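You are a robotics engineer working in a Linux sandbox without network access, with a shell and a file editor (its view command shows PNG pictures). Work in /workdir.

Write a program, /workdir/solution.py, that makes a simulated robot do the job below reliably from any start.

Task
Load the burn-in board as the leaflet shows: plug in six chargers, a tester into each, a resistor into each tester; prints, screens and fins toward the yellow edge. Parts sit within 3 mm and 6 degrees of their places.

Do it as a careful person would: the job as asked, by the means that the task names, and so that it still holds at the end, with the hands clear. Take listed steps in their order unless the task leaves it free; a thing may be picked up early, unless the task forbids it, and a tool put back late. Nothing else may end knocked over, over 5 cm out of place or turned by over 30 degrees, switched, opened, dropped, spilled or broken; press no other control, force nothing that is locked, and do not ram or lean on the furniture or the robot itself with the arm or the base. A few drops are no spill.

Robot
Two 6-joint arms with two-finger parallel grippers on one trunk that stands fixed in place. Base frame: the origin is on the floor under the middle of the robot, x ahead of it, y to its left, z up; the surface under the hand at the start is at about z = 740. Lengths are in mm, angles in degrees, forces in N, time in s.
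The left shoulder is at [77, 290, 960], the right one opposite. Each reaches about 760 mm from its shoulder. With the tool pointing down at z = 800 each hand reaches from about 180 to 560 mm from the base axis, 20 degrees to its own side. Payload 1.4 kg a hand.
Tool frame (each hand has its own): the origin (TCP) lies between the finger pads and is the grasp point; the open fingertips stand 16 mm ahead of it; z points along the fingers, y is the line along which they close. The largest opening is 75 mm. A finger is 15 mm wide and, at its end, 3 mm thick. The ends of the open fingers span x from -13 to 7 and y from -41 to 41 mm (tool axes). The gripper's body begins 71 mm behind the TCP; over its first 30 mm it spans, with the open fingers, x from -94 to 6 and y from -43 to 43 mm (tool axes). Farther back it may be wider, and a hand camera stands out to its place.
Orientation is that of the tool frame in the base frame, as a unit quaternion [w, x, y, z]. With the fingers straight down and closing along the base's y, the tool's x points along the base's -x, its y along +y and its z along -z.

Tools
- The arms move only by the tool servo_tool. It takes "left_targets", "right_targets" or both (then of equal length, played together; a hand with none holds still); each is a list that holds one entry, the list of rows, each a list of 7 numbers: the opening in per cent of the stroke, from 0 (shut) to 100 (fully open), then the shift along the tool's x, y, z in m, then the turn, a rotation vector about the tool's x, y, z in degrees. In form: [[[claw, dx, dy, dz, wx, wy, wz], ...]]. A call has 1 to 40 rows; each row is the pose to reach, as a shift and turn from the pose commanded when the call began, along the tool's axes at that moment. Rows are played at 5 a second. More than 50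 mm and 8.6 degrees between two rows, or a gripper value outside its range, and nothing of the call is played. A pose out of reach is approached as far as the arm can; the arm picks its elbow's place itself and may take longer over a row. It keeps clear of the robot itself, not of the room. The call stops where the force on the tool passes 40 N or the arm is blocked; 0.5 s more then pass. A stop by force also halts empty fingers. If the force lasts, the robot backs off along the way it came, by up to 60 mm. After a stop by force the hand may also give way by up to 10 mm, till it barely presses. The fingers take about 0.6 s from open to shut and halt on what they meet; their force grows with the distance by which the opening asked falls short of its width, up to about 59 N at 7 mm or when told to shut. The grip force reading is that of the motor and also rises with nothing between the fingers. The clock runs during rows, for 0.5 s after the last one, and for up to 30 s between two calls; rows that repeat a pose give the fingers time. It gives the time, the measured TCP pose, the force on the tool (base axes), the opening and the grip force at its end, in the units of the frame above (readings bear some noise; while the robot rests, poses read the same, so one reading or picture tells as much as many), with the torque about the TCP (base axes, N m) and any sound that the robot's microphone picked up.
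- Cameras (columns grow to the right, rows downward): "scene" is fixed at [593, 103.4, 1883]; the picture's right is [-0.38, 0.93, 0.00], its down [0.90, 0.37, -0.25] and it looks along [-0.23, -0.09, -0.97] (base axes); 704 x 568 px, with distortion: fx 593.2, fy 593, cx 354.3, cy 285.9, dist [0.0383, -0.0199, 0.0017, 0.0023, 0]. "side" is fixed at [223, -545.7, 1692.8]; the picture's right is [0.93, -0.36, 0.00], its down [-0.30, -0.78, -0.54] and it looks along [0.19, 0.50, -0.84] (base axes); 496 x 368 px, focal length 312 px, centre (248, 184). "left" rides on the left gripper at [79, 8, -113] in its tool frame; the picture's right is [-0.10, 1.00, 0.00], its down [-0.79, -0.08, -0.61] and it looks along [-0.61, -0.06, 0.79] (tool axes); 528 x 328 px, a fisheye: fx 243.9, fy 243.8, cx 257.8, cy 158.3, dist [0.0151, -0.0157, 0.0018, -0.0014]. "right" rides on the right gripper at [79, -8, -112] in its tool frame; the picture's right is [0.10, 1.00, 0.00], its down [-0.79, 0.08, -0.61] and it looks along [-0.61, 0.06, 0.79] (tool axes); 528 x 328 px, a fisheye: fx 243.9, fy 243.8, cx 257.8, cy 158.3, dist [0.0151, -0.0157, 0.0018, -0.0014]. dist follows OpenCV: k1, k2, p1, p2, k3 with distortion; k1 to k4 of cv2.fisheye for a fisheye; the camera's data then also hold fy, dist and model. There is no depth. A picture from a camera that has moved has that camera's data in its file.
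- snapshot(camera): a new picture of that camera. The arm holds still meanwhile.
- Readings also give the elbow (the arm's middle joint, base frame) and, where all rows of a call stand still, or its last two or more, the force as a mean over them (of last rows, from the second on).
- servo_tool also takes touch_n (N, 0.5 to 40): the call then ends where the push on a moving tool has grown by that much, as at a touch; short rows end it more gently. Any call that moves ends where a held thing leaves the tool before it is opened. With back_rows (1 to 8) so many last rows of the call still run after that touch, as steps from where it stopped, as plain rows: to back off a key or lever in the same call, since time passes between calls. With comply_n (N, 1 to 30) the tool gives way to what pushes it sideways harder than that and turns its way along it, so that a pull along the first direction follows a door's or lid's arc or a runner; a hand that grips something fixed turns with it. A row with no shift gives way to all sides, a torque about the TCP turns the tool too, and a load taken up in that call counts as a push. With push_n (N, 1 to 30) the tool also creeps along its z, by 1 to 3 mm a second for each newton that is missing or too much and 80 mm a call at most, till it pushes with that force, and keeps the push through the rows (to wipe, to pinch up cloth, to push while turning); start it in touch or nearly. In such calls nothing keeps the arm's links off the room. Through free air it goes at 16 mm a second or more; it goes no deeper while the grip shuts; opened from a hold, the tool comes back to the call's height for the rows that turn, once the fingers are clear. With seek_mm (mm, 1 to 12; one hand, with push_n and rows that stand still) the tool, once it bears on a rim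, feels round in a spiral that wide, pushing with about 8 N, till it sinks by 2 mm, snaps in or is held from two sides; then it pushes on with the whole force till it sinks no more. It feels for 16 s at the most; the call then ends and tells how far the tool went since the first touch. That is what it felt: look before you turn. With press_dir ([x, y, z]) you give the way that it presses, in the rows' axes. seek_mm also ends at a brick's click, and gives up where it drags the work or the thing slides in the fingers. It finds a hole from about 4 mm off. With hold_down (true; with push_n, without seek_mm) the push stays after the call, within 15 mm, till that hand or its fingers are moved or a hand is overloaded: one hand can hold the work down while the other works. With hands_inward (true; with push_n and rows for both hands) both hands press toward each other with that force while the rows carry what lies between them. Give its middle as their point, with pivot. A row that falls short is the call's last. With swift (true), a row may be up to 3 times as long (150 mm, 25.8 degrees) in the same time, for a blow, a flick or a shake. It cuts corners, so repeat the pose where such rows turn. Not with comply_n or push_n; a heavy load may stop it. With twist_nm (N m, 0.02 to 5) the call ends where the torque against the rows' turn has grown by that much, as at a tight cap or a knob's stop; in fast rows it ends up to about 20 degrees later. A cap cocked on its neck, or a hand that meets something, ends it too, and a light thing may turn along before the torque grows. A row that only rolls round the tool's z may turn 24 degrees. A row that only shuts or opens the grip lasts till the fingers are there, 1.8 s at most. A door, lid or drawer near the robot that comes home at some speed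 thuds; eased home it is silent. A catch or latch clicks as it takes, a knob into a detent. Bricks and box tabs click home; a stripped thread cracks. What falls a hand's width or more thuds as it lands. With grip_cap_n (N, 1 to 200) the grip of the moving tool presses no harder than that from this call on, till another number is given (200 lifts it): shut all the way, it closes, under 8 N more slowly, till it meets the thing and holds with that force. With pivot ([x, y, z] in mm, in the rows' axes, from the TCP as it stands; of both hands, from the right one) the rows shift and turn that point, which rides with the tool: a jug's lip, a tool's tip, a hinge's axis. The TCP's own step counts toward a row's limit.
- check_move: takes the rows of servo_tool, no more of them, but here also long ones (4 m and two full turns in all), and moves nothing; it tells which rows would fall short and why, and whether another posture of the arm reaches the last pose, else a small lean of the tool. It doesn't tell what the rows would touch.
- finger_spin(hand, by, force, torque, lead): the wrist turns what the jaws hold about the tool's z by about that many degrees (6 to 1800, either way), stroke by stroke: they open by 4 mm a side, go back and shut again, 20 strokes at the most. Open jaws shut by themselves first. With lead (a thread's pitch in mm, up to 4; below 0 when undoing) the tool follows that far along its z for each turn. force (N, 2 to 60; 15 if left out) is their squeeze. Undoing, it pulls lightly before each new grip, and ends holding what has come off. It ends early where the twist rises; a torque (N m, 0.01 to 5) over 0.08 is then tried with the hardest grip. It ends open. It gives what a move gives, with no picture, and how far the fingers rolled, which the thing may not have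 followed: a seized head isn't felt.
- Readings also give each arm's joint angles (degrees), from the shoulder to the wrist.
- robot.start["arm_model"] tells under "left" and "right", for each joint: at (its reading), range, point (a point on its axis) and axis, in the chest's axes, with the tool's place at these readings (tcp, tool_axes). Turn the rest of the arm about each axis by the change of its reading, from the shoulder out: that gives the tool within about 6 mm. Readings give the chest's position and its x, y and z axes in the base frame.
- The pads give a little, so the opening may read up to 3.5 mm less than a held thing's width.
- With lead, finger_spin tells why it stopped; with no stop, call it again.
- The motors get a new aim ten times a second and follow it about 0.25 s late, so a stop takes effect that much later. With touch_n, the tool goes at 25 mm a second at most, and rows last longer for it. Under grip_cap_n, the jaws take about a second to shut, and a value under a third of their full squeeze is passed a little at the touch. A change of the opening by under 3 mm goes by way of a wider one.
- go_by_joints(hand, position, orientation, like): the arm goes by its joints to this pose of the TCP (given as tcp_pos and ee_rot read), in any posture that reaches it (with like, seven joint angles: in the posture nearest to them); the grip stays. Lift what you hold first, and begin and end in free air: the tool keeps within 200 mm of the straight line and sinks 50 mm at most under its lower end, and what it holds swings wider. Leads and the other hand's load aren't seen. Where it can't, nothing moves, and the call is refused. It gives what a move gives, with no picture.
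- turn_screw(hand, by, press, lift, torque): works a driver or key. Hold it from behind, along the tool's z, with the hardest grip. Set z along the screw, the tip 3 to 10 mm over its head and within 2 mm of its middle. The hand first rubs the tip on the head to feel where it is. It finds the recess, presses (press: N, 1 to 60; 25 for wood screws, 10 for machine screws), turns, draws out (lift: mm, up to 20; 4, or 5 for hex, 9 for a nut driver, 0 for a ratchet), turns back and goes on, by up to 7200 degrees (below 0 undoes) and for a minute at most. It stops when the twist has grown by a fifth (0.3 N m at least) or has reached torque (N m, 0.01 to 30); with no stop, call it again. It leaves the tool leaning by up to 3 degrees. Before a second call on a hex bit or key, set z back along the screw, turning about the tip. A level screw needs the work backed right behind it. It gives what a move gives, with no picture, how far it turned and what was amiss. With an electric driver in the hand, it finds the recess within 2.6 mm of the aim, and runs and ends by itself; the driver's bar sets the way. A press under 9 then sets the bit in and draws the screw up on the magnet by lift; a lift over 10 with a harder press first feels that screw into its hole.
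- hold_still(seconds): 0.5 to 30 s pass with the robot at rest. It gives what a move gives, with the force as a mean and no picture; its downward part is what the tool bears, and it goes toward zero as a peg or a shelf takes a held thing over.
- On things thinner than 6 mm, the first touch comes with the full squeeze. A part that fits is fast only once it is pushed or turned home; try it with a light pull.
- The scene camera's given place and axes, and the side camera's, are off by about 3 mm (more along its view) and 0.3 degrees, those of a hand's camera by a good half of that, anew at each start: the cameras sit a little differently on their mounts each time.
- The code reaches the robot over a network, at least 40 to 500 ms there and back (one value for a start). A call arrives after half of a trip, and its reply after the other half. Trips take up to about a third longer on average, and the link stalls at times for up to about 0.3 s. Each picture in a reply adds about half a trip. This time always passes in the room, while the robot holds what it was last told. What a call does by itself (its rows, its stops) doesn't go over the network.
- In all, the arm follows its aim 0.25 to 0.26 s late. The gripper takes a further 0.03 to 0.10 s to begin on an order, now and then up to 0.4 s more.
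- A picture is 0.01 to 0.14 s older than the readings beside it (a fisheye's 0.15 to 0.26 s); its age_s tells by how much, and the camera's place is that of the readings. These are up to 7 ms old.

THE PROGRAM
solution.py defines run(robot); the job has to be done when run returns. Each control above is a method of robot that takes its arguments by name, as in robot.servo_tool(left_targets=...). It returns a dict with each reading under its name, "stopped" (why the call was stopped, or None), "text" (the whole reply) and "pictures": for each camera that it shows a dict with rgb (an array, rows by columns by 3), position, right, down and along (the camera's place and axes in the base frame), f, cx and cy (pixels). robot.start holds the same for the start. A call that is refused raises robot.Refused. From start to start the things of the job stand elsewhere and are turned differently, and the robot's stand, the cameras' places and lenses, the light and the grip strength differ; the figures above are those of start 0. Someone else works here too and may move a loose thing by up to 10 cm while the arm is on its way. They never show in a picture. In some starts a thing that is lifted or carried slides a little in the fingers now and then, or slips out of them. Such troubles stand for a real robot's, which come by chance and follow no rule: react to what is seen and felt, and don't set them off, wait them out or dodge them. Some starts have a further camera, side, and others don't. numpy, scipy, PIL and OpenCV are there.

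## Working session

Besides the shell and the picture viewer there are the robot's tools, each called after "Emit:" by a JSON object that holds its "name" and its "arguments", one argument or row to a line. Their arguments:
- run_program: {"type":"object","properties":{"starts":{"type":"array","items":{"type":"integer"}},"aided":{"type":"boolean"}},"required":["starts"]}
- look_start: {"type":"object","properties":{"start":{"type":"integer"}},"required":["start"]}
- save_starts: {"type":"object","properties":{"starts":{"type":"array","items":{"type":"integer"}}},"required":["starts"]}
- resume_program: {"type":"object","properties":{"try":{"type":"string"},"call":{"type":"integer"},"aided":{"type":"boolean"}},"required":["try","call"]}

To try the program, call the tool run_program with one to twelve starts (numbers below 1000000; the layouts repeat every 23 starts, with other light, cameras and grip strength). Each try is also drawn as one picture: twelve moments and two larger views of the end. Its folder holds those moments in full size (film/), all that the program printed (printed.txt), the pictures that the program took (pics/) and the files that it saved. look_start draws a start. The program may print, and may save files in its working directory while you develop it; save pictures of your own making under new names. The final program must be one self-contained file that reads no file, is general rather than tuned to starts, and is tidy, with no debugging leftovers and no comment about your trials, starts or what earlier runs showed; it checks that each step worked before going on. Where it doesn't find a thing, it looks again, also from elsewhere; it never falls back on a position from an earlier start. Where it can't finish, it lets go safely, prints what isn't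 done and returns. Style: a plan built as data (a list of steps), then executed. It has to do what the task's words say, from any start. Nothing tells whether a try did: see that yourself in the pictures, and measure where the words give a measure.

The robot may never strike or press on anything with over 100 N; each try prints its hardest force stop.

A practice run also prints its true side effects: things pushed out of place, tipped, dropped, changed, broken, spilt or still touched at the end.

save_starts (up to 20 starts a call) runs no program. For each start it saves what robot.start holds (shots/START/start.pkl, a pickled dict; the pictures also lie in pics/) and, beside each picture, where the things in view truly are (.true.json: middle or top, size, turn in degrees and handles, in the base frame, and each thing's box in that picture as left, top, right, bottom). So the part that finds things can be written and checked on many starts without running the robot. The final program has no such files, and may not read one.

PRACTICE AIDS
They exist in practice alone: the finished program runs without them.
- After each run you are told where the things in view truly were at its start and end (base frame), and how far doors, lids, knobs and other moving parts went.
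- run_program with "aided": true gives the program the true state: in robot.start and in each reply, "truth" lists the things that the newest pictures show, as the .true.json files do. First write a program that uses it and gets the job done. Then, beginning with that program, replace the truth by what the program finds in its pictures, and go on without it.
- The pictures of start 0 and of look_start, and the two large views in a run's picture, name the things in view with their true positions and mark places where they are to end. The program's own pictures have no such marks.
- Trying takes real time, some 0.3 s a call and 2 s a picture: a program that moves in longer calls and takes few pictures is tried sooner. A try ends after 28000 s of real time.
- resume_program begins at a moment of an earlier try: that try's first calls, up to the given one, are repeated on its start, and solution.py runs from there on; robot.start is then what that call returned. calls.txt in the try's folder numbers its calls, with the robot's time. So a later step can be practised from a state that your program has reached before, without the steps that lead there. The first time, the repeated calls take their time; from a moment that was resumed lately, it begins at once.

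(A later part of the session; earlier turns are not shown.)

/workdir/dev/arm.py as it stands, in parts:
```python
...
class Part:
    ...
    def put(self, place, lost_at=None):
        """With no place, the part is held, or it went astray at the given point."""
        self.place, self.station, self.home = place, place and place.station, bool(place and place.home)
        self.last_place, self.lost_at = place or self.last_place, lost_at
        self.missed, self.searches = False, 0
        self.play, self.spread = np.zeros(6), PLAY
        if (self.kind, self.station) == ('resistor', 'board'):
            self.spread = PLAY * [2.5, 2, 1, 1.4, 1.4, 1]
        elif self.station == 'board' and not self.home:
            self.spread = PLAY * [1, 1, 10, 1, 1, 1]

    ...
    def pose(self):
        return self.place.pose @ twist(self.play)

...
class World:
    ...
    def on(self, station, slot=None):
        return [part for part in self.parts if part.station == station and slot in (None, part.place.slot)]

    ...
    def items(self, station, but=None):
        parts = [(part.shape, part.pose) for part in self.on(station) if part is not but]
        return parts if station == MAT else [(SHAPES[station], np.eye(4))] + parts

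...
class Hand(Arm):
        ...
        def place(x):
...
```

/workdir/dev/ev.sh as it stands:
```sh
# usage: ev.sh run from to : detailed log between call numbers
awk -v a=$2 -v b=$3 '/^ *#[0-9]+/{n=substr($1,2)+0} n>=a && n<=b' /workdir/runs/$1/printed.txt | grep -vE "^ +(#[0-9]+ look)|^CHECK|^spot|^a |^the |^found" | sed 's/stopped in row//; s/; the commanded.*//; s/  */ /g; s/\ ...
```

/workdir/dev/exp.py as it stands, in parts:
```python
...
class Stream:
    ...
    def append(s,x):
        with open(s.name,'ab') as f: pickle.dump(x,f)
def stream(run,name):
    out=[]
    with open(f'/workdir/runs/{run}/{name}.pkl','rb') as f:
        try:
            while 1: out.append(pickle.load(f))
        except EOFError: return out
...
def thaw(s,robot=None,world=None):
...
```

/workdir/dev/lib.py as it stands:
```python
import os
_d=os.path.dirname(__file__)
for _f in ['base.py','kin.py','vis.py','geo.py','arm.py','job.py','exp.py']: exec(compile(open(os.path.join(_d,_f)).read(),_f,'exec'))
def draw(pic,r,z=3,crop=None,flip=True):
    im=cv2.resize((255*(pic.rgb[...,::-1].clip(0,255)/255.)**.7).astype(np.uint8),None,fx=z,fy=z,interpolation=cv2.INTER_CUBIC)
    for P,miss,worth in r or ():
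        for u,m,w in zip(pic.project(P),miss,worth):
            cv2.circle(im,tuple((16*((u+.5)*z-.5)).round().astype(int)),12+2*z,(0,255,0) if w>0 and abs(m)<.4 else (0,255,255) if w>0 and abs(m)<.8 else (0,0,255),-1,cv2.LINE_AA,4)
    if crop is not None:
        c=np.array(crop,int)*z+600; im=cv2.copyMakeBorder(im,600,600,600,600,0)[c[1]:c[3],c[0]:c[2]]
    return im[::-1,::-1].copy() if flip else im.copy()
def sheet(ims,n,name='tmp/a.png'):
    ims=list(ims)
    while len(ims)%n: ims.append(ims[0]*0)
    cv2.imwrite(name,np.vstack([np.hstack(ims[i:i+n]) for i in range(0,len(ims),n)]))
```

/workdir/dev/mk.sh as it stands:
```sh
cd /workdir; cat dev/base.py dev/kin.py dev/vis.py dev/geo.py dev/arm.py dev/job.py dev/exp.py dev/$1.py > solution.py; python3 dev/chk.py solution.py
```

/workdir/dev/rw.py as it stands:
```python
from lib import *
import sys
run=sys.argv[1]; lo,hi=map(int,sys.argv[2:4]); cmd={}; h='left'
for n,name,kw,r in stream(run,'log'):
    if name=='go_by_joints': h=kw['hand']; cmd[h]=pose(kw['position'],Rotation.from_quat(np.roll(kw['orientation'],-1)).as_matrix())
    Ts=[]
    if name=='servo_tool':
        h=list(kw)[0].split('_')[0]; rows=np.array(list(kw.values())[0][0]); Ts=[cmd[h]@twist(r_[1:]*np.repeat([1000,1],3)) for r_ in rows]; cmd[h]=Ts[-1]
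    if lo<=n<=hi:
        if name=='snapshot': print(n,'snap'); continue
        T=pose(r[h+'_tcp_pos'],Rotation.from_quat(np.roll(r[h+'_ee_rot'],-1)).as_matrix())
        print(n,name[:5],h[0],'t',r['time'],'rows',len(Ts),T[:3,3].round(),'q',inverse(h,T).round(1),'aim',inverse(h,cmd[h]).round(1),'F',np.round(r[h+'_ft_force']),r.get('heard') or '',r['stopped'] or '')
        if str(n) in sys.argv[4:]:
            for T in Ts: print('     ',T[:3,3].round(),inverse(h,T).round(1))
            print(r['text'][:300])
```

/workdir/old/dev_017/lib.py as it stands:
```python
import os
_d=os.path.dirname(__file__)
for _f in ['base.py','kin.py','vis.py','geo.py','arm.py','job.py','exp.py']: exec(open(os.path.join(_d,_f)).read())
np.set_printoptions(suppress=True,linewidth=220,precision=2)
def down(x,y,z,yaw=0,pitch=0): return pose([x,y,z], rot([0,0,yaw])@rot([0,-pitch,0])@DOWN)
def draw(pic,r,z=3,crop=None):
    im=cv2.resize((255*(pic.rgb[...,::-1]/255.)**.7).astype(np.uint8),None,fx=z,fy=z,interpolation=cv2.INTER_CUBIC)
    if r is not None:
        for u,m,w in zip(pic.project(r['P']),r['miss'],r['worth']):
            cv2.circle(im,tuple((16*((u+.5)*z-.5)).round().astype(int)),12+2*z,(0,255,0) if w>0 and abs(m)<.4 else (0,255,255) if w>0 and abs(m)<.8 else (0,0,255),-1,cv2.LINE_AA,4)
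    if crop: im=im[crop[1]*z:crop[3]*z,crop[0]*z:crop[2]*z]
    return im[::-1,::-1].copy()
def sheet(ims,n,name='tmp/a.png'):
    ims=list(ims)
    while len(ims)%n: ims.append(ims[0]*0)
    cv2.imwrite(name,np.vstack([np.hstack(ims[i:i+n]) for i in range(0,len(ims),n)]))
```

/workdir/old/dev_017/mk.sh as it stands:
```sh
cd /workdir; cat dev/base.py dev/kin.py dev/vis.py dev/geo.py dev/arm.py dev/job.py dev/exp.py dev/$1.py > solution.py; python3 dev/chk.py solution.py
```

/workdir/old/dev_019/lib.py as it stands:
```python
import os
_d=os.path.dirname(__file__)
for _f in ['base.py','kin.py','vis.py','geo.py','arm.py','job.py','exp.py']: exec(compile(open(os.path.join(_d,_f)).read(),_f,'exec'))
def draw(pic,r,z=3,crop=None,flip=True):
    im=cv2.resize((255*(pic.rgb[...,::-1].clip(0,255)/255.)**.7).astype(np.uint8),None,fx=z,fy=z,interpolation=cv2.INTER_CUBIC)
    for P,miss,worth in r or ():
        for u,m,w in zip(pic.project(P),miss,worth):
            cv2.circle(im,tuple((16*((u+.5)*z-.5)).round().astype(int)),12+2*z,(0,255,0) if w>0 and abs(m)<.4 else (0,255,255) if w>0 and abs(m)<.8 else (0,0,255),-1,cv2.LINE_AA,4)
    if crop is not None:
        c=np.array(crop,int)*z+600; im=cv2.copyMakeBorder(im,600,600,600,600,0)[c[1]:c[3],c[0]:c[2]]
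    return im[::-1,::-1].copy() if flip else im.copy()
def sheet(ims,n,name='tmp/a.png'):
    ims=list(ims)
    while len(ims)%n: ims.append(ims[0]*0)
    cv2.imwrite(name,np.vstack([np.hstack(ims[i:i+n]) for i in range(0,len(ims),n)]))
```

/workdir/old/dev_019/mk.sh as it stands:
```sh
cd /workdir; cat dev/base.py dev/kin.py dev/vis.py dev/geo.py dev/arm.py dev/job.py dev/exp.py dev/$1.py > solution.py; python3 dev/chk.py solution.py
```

View /workdir/tmp/a.png

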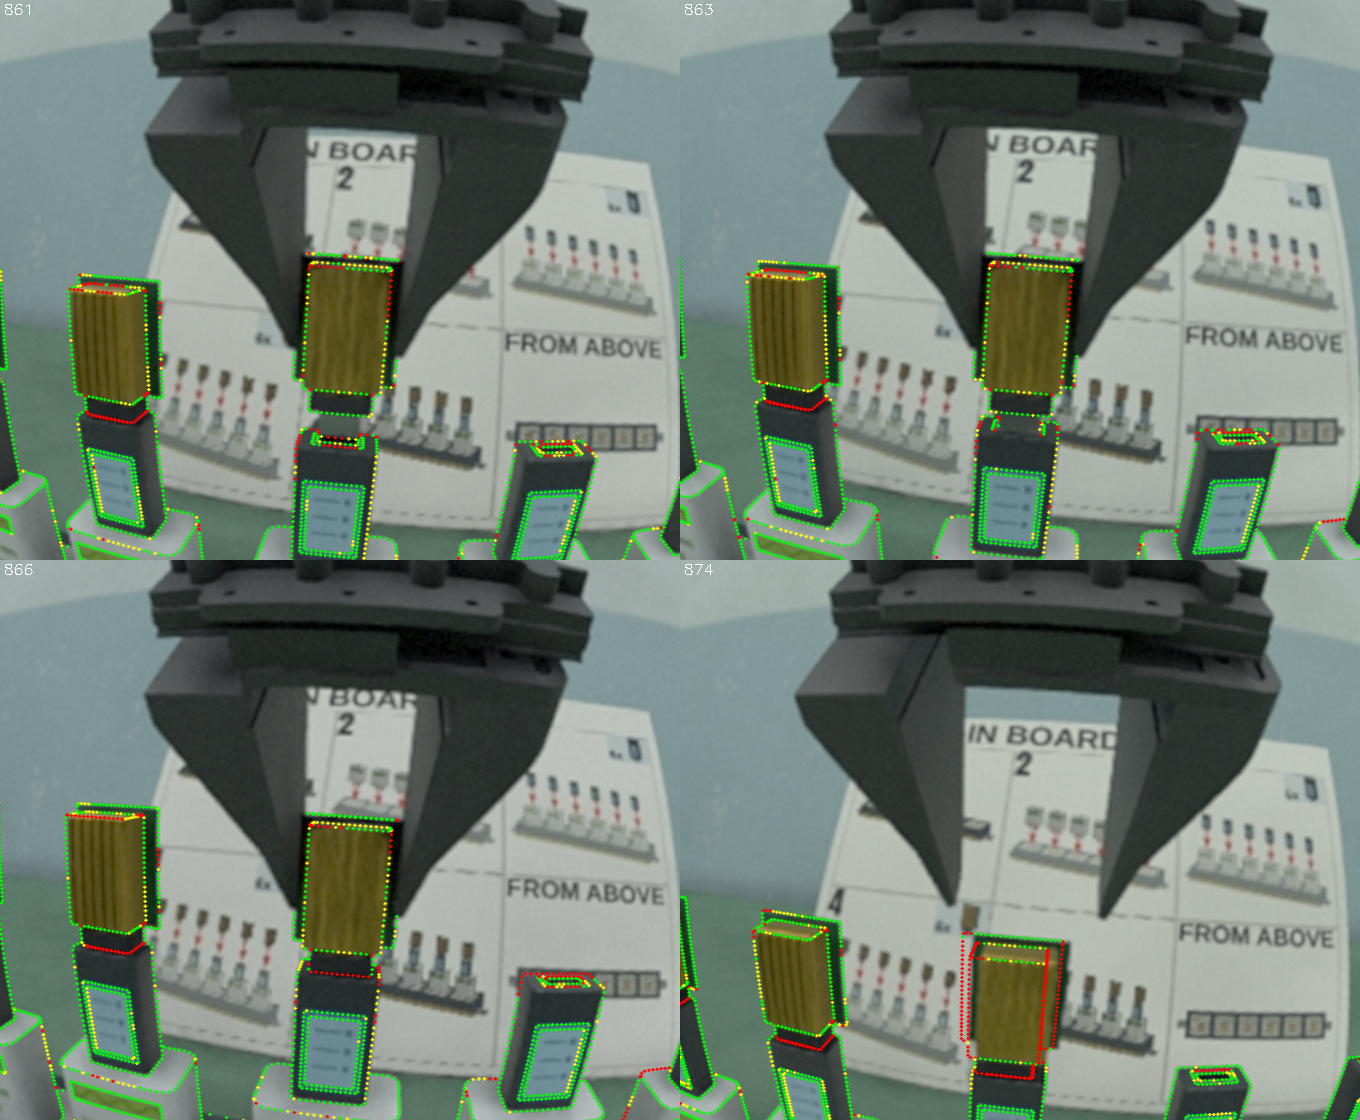

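```bash
cd /workdir && cat > dev/wb.py <<'E'
from lib import *
import sys
for run in sys.argv[1:]:
    S={}; last={}
    for l in stream(run,'looks'):
        if l['station']=='board' and l['share']>0.6: last[l['n']]=dict(l,pic=0)
    for n,l in last.items():
        a=thaw(l['state'])
        for p,x in zip(a.world.on('board'),l['x'][6:].reshape(-1,6)):
            if p.kind=='resistor' and abs(l['tool'][1,3]-p.place.pose[1,3])<100: S.setdefault(p.place.slot,[]).append('%.0f'%(x[0]+17*np.radians(x[4])))
    for k,v in S.items(): print(run[-3:],k,' '.join(v[:50]).replace('-0','0'))
E
PYTHONPATH=$PYTHONPATH:dev python3 dev/wb.py 034_start215 034_start217 034_start218 034_start220; cat > dev/x4.py <<'E'
def main(robot):
    for k in range(24):
        robot.snapshot(camera='right'); t=robot.truth; t=t['things'] if isinstance(t,dict) else t
        print(sorted([(x['centre'][1],x['centre'][0]-590,x['tilt']) for x in t if x['centre'][2]>880]))
        if k%8==7: robot.hold_still(seconds=20)
E
sh dev/mk.sh x4
```

```text
215 0 2 1 1 1 1 1 2 2 1 0
215 1 0 -1 0 0 1 1 1 0 0 1 0 0
215 2 -1 -1 -1 -1 -1 -1 -1 0 -1 -1 1 0 0 4 5 4 5 5 5 5 5 4 5 5 5 5 5 5 5 5 5 5 5 5 5 5 5 5 5 5 5 5 5 5 5 5 5 5 5 5
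215 3 1
217 0 1 0 0 0 0 0 0 0 0
217 1 4 3 4 4 4 4 4 4 4 4 4 4 4 4 4 4 4 4 4 4 4 4 4 4 4 4 4 4 4 4 4 4 4 4 4 4 4
217 2 -2 -1 -1 -1 -1 -2 -1 -1 -1 -1 -1 -1 -1 -1 0 0 -1
217 3 -2 -2 -2 -2 -2 -2 -2 -1 -1 -1
217 4 -1 -1 -1 0 -1 0 -1 0 0 0 0 0 -1 0
217 5 0
218 0 1 1 1 1 1 1 1 1 2
218 1 0 -1 0 0 0 0 0 0
218 2 1 0 1 1 1 1 1 1 1 1 1 0
218 3 -1 -2 -1 -1 -1 -1 -1 -1 -1 -1 -1 0 1 0 1
218 4 -1 -1 -1 -1 -1 -1 -1 -1 -1 -1 -1 -1 -1 -1 -1 -1 -1 -1 -1 -1 -1 -1 -1 -1 -1 -1 -1 -1 -1 0 -1 -1 0 -1 -1 -1 -1 -1 -1 -1 -1 1 -1 0 0 0 0 0 0 1
218 5 2
220 0 1 0 1 1 1 1 1 1
220 1 0 -1 -1 -1 0 0 -1
220 2 0 0 1 1 1 1 1
220 3 0 0 0 0 0 0 0
220 4 0 0 0 0 0 0 0 0
220 5 1
```

Emit:
{"name": "resume_program", "arguments": {
  "try": "034_start215",
  "call": 874,
  "aided": true
}}

```text
start 215: the program ran to its end; ended at 1317 s after 27 calls; force stops 0; side effects: none; picture: runs/035_start215/film.png
truly, at the start (base frame, mm): new charger middle [594.0, 452.0, 780.0], turned -113.0 degrees; usb tester middle [476.0, 168.0, 771.0], turned -85.0 degrees; load resistor middle [426.0, -321.0, 771.0], turned -86.0 degrees; new charger middle [568.0, 390.0, 780.0], turned -113.0 degrees; usb tester middle [481.0, 118.0, 771.0], turned -85.0 degrees; load resistor middle [430.0, -376.0, 771.0], turned -86.0 degrees; new charger middle [541.0, 327.0, 780.0], turned -113.0 degrees; usb tester middle [485.0, 68.0, 771.0], turned -85.0 degrees; load resistor middle [434.0, -430.0, 771.0], turned -86.0 degrees; new charger middle [651.0, 428.0, 780.0], turned -113.0 degrees; usb tester middle [489.0, 19.0, 771.0], turned -85.0 degrees; load resistor middle [484.0, -317.0, 771.0], turned -86.0 degrees; new charger middle [625.0, 366.0, 780.0], turned -113.0 degrees; usb tester middle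 [493.0, -31.0, 771.0], turned -85.0 degrees; load resistor middle [487.0, -371.0, 771.0], turned -86.0 degrees; new charger middle [598.0, 303.0, 780.0], turned -113.0 degrees
truly, at the end (base frame, mm): new charger middle [590.0, -205.0, 793.0], turned -90.0 degrees; usb tester middle [591.0, 145.0, 846.0], turned -90.0 degrees; load resistor middle [591.0, 75.0, 890.0], turned -90.0 degrees; new charger middle [590.0, -135.0, 793.0], turned -90.0 degrees; usb tester middle [590.0, 75.0, 846.0], turned -90.0 degrees; load resistor middle [590.0, 5.0, 890.0], turned -90.0 degrees; new charger middle [590.0, -66.0, 793.0], turned -90.0 degrees; usb tester middle [590.0, 5.0, 846.0], turned -90.0 degrees; load resistor middle [592.0, 145.0, 890.0], turned -90.0 degrees; new charger middle [590.0, 145.0, 793.0], turned -90.0 degrees; usb tester middle [590.0, -67.0, 846.0], turned -90.0 degrees; load resistor middle [591.0, -68.0, 890.0], turned -88.0 degrees; new charger middle [590.0, 5.0, 793.0], turned -90.0 degrees; usb tester middle [590.0, -135.0, 846.0], turned -89.0 degrees; load resistor middle [487.0, -371.0, 771.0], turned -86.0 degrees; new charger middle [590.0, 75.0, 793.0], turned -90.0 degrees
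```

```bash
cd /workdir; cut -c1-200 runs/035_start215/printed.txt | grep -v '^ *$'
```

```text
[(-68.0, 1.0, 2), (5.0, 0.0, 1), (75.0, 1.0, 1), (145.0, 2.0, 3)]
[(-68.0, 1.0, 2), (5.0, 0.0, 1), (75.0, 1.0, 1), (145.0, 2.0, 3)]
[(-68.0, 1.0, 2), (5.0, 0.0, 1), (75.0, 1.0, 1), (145.0, 2.0, 3)]
[(-68.0, 1.0, 2), (5.0, 0.0, 1), (75.0, 1.0, 1), (145.0, 2.0, 3)]
[(-68.0, 1.0, 2), (5.0, 0.0, 1), (75.0, 1.0, 1), (145.0, 2.0, 3)]
[(-68.0, 1.0, 2), (5.0, 0.0, 1), (75.0, 1.0, 1), (145.0, 2.0, 3)]
[(-68.0, 1.0, 2), (5.0, 0.0, 1), (75.0, 1.0, 1), (145.0, 2.0, 3)]
[(-68.0, 1.0, 2), (5.0, 0.0, 1), (75.0, 1.0, 1), (145.0, 2.0, 3)]
[(-68.0, 1.0, 2), (5.0, 0.0, 1), (75.0, 1.0, 1), (145.0, 2.0, 3)]
[(-68.0, 1.0, 2), (5.0, 0.0, 1), (75.0, 1.0, 1), (145.0, 2.0, 3)]
[(-68.0, 1.0, 2), (5.0, 0.0, 1), (75.0, 1.0, 1), (145.0, 2.0, 3)]
[(-68.0, 1.0, 2), (5.0, 0.0, 1), (75.0, 1.0, 1), (145.0, 2.0, 3)]
[(-68.0, 1.0, 2), (5.0, 0.0, 1), (75.0, 1.0, 1), (145.0, 2.0, 3)]
[(-68.0, 1.0, 2), (5.0, 0.0, 1), (75.0, 1.0, 1), (145.0, 2.0, 3)]
[(-68.0, 1.0, 2), (5.0, 0.0, 1), (75.0, 1.0, 1), (145.0, 2.0, 3)]
[(-68.0, 1.0, 2), (5.0, 0.0, 1), (75.0, 1.0, 1), (145.0, 2.0, 3)]
[(-68.0, 1.0, 2), (5.0, 0.0, 1), (75.0, 1.0, 1), (145.0, 2.0, 3)]
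[(-68.0, 1.0, 2), (5.0, 0.0, 1), (75.0, 1.0, 1), (145.0, 2.0, 3)]
[(-68.0, 1.0, 2), (5.0, 0.0, 1), (75.0, 1.0, 1), (145.0, 2.0, 3)]
[(-68.0, 1.0, 2), (5.0, 0.0, 1), (75.0, 1.0, 1), (145.0, 2.0, 3)]
[(-68.0, 1.0, 2), (5.0, 0.0, 1), (75.0, 1.0, 1), (145.0, 2.0, 3)]
[(-68.0, 1.0, 2), (5.0, 0.0, 1), (75.0, 1.0, 1), (145.0, 2.0, 3)]
[(-68.0, 1.0, 2), (5.0, 0.0, 1), (75.0, 1.0, 1), (145.0, 2.0, 3)]
[(-68.0, 1.0, 2), (5.0, 0.0, 1), (75.0, 1.0, 1), (145.0, 2.0, 3)]
ALL DONE
```

```bash
cd /workdir && cat > dev/ez.sh <<'E'
sh /workdir/dev/ev.sh $1 $2 $3 | sed 's/ w [0-9.]* / /' | cut -c1-90 | grep -v 'above\|down' | awk '/^ load/{printf " L%s", $2; next} /^slid/{printf " s%s", $3; next} {printf "\n%s", $0}'
E
sh dev/ez.sh 034_start217 660 850 | head -64; echo; sh dev/ez.sh 034_start218 868 1060 | grep -v hover | head -40
```

```text
#660 shut [0.1 0 1.8 0.1 -0.4 0.2]  L0.78 L0.78 L0.77 L0.79
#675 hover [-0.2 -1.1 4.7 0.4 -0.3 -0.2]  L0.85
#683 hover [-0.9 -0.7 1.4 0.1 0.1 0.1]  L0.85
#689 hover [-0.6 -0.4 1.8 0.3 -0.2 -0 ]  L0.76
#691 hover [-0.3 -0 1.9 0.3 -0.3 0 ]  L0.86
#693 landed [-1.6 -0.9 -0.6 0.2 0.2 -0 ] 
AGAIN L0.85
#697 hover [-1.3 -0.5 6.6 0.2 -0.2 0.1]  L0.86
#700 hover [-0.7 -0.4 6.4 0 -0.2 0 ]  L0.85
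#704 hover [-1.1 -0.1 6.3 0.2 -0.2 0 ]  L0.84
#706 hover [-0.4 -0.4 6.6 0.2 -0.4 -0.1]  L0.83
#708 landed [-0.5 -0.9 -9.4 -0.8 -0.2 -0.1] 
#709 press 8 [1 -0.8 -10.3 -0.8 -0.7 -0.3]  L0.80
#711 seated [-0.1 -0.7 0 -0.9 -0.4 -0.3] 
play [-0.09 -0.36 0 0.14 -0.95 -0.25] 14.2 
route 0.09 left z [0.67 0 -0.74] y [0 1 0] testers 0 -> board 1 
#727 shut [-0.6 -0.1 0.1 -0.5 -0.2 -0.5]  L0.86 L0.85 L0.83
#741 hover [-2.3 1.1 1.4 -1.5 -1.3 0.1]  L0.83
#750 hover [0.3 -0.7 3.4 -2 -2.9 0 ]  L0.79
#763 hover [-0.2 0.5 3.7 0.3 1.5 0.2]  L0.78
#765 landed [-0.9 0.3 -1.5 0.3 0.6 0.1] 
#766 press 14 [-1.7 0.9 -8.5 0.8 1.2 0.1] snap s0.69 s0.68 L0.67
#768 seated [-0.4 0.2 1.3 1.3 2.3 -0.1] 
play [2.83 -0.21 0.1 1.16 4.92 -0.92] 134.1 snapped
STEP resistor 2
route 0.30 right z [0.78 0 -0.63] y [0 1 0] resistors 0 -> board 2 
#786 shut [0.4 0.2 3.9 0.4 -1.5 -0.3]  L0.74 s0.72 s0.73 L0.71 s0.67 s0.69 L0.69
#798 hover [-0.4 -0.3 3.1 -0.2 -0.8 0.9]  s0.73 s0.72 L0.69
#800 landed [-0.6 -0.6 -0.6 -0.2 -0.9 0.3] 
AGAIN L0.74
#807 hover [-2 0.2 5.1 -0.2 0.3 0.7]  s0.71 s0.7 L0.70
#812 hover [-1.1 -0.7 5.4 -0.3 0 0.4]  s0.71 s0.7 L0.68
#815 hover [-1.2 -0 4.8 -0.1 0 0.9]  s0.69 s0.68 L0.66
#818 hover [-1 -0.4 3.9 0.1 0 0.6]  L0.73
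#820 hover [-0.9 -0.8 4 -0 0.1 0.6]  s0.67 s0.66 L0.65
#822 landed [-1.5 -1.6 -0.7 -0.1 -0.1 0.6] 
AGAIN s0.69 s0.72 L0.71
#830 hover [-1.5 0.4 7.3 -0 0.3 0.2]  s0.69 s0.68 L0.70
#832 hover [-1.3 -0.1 7.6 -0 -0.2 -0.1]  L0.72
#834 hover [-1.3 -0.9 7.5 -0.3 -0.2 -0.4]  s0.7 s0.71 L0.71
#839 hover [-0.9 -0.6 7.8 -0.2 -0.3 -0.5]  s0.73 s0.69 L0.73
#843 hover [-1.1 -0.1 5.7 0 -0.3 0.2]  s0.68 s0.66 L0.66
#845 landed [-2.3 -1 -0.6 -0.2 0.1 -0.2] 
AGAIN

#874 shut [-0.5 -0.4 0.8 -0.4 0.2 -0.7]  L0.86 L0.93 L0.92
#900 landed [-1 -0.5 -1.1 0 0.6 -0.1] 
AGAIN L0.93
#933 landed [-1.2 -0.4 -1.1 1 -1.3 0.1] 
AGAIN L0.90
#952 landed [-0.9 -0.2 -1.1 -0.8 1.4 -0.2] 
AGAIN L0.82
#982 landed [-1.2 -0.6 -1 -1 2.2 -0.1] 
AGAIN L0.85
#999 landed [-1 -0.2 -1.2 -0.4 -1.6 0.6] 
AGAIN L0.87
#1027 landed [1.8 -0.4 1 -0.1 -1.1 -0.2] 
AGAIN L0.85
#1049 landed [-0.4 -0.5 -2.3 -0.6 2.1 -0.1] 
#1050 press 14 [1.4 -0.3 -9 -0.6 1.7 0 ] snap s0.72 s0.69 L0.71
#1052 seated [0 -0.4 1.3 0 0.7 0.3] 
#1057 TROUBLE the resistor has not stayed where it was put right [598 -162 945]
```

```bash
cd /workdir && awk -v a=800 -v b=845 '/^ *#[0-9]+/{n=substr($1,2)+0} n>=a && n<=b' runs/034_start217/printed.txt | grep -av slid | sed 's/\] \[.*//; s/  */ /g; s/ F .*//' | cut -c1-100 | head -24; PYTHONPATH=$PYTHONPATH:dev python3 dev/rw.py 034_start217 806 822 | cut -c1-150;  awk -v a=903 -v b=999 '/^ *#[0-9]+/{n=substr($1,2)+0} n>=a && n<=b' runs/034_start218/printed.txt | grep -av 'slid\|load' | sed 's/\] \[.*//; s/  */ /g; s/ F .*//' | cut -c1-100 | head -24
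```

```text
 #800 look r board w 0 share 0.87/1331 [-0.2 -0.5 -0.4 0. -0.6 0.1
 load 0.69 [-0. -0. 0. -0.2 -0.1 0.1]
#800 landed [-0.6 -0.6 -0.6 -0.2 -0.9 0.3]
AGAIN
 #807 look r board w 0 share 0.86/1338 [ 1.2 0.6 -1.2 -0.1 -0.5 -0.1
 load 0.74 [ 0.1 -0. -0.1 -0.1 -0.1 -0. ]
#807 hover [-2. 0.2 5.1 -0.2 0.3 0.7]
 #812 look r board w 0 share 0.86/1314 [ 0.5 -0.5 -0.3 -0. -0.5 0. 
 #812 look r board w 1 share 0.86/1314 [ 0.5 -0.5 -0.3 -0. -0.5 0. 
 #812 look r board w 3 share 0.86/1314 [ 0.5 -0.5 -0.3 -0. -0.5 0. 
 #812 look r board w 6 share 0.86/1314 [ 0.5 -0.5 -0.4 -0. -0.5 0. 
 load 0.70 [ 0.1 -0. -0.1 -0. -0. 0. ]
#812 hover [-1.1 -0.7 5.4 -0.3 0. 0.4]
 #815 look r board w 0 share 0.86/1341 [ 0.7 0.2 -0.6 -0.1 -0.4 0. 
 #815 look r board w 1 share 0.86/1341 [ 0.7 0.2 -0.6 -0.1 -0.4 0. 
 #815 look r board w 3 share 0.86/1341 [ 0.7 0.2 -0.6 -0.1 -0.4 0. 
 #815 look r board w 6 share 0.86/1341 [ 0.7 0.2 -0.6 -0.1 -0.4 0. 
 load 0.68 [ 0. -0.1 -0. -0.2 -0.1 0. ]
#815 hover [-1.2 -0. 4.8 -0.1 0. 0.9]
 #818 look r board w 0 share 0.87/1333 [ 0.4 0.3 -0.4 -0.1 -0.3 -0. 
 load 0.66 [ 0. -0. -0. -0.2 -0.1 0.1]
#818 hover [-1. -0.4 3.9 0.1 0. 0.6]
 #820 look r board w 0 share 0.86/1346 [-0.3 -0.3 -0.3 -0. -0.2 -0. 
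 load 0.73 [ 0. -0. -0.1 -0.2 0.1 0.1]
806 servo r t 1094.3 rows 3 [592.   6. 922.] q [ 35.1  49.  -30.2  24.6 -25.4  23.1] aim [ 34.9  48.9 -30.   24.4 -25.5  23.1] F [2. 1. 0.]  
807 snap
808 servo r t 1096.1 rows 3 [593.   5. 923.] q [ 35.1  48.9 -30.   24.1 -25.9  23.1] aim [ 34.9  48.6 -29.6  23.8 -25.8  23.1] F [7. 5. 2.]  
809 servo r t 1097.3 rows 3 [592.   4. 922.] q [ 35.1  48.9 -29.9  24.3 -25.7  23.1] aim [ 34.9  49.  -30.   24.2 -25.8  23.1] F [1. 0. 0.]  
810 servo r t 1098.6 rows 3 [592.   5. 922.] q [ 35.1  49.  -30.   24.4 -25.6  23.1] aim [ 34.8  48.9 -29.9  24.2 -25.6  23.1] F [-3. -1. -1.]  
811 servo r t 1099.8 rows 3 [593.   5. 922.] q [ 35.1  48.9 -29.9  24.1 -25.7  23.2] aim [ 34.8  49.  -30.   24.3 -25.7  23.1] F [-1.  1.  1.]  
812 snap
813 servo r t 1105.3 rows 3 [594.   6. 924.] q [ 35.   49.  -30.   23.8 -25.6  23.1] aim [ 34.9  48.6 -29.6  23.8 -25.7  23.1] F [ 2.  2. -0.]  
814 servo r t 1106.5 rows 3 [592.   5. 922.] q [ 35.   48.9 -29.9  24.2 -25.3  23. ] aim [ 34.8  49.  -30.   24.3 -25.3  23.1] F [-2.  0. -1.]  
815 snap
816 servo r t 1112.3 rows 3 [593.   4. 922.] q [ 35.   48.8 -29.5  23.9 -25.5  23. ] aim [ 34.8  48.7 -29.6  23.9 -25.5  23. ] F [5. 5. 0.]  
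817 servo r t 1113.5 rows 3 [592.   5. 921.] q [ 35.   48.9 -29.7  24.  -25.3  23. ] aim [ 34.7  48.8 -29.5  23.9 -25.3  23. ] F [3. 3. 1.]  
818 snap
819 servo r t 1116.0 rows 3 [593.   4. 921.] q [ 35.   48.8 -29.4  23.7 -25.4  23. ] aim [ 34.7  48.6 -29.3  23.5 -25.4  23. ] F [3. 3. 1.]  
820 snap
821 servo r t 1118.8 rows 8 [591.   4. 914.] q [ 35.   49.4 -29.2  23.8 -25.2  23. ] aim [ 34.7  53.1 -27.8  25.9 -24.8  23.1] F [-2.  1.  7.]  
822 snap
 #905 look r board w 0 share 0.92/1442 [ 0. 0.2 0.2 -0. 0.2 -0.1
#905 hover [ 1.3 0.8 4.8 -0.8 2.6 0.3]
 #917 look r board w 0 share 0.91/1422 [-0.3 0.3 -0.2 -0.1 0.1 0. 
#917 hover [-0.6 -0.5 5.3 0. -0.5 -0.2]
 #922 look r board w 0 share 0.92/1422 [-0.1 -0.1 0. 0. 0. 0. 
#922 hover [-0.6 -0.8 5.1 0.1 -0.8 -0. ]
 #926 look r board w 0 share 0.92/1415 [ 0.1 -0.1 -0.3 0. -0. 0. 
#926 hover [-1.2 -0.8 5. 0.2 -0.5 -0. ]
 #931 look r board w 0 share 0.92/1424 [ 0. 0.1 0.3 0. -0. 0. 
#931 hover [-0.7 -0.1 5.2 0.6 -0.8 -0. ]
 #933 look r board w 0 share 0.91/1405 [-0.5 -0.2 -0.7 0.1 -0.2 0. 
#933 landed [-1.2 -0.4 -1.1 1. -1.3 0.1]
AGAIN
 #946 look r board w 0 share 0.91/1409 [ 0.1 0.3 0.3 -0. 0.2 -0. 
#946 hover [ 1.1 0.1 5.4 -1. 1.9 -0.2]
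 #948 look r board w 0 share 0.91/1418 [-0.2 -0.2 0. 0. 0.1 -0. 
#948 hover [-1.1 -0.3 4.7 -1.1 2.4 -0. ]
 #950 look r board w 0 share 0.92/1423 [-0.2 0.2 0.1 -0.1 0.1 -0. 
#950 hover [-0.2 0.1 4.7 -1. 2. -0.2]
 #952 look r board w 0 share 0.91/1401 [-0.2 -0.6 -0.1 0.1 -0.1 0.1
#952 landed [-0.9 -0.2 -1.1 -0.8 1.4 -0.2]
AGAIN
 #957 look r board w 0 share 0.91/1416 [ 0.3 0.4 -0.1 -0.1 0.1 -0. 
#957 hover [-0.1 0.7 3.8 -0.6 1.9 -0.1]
```

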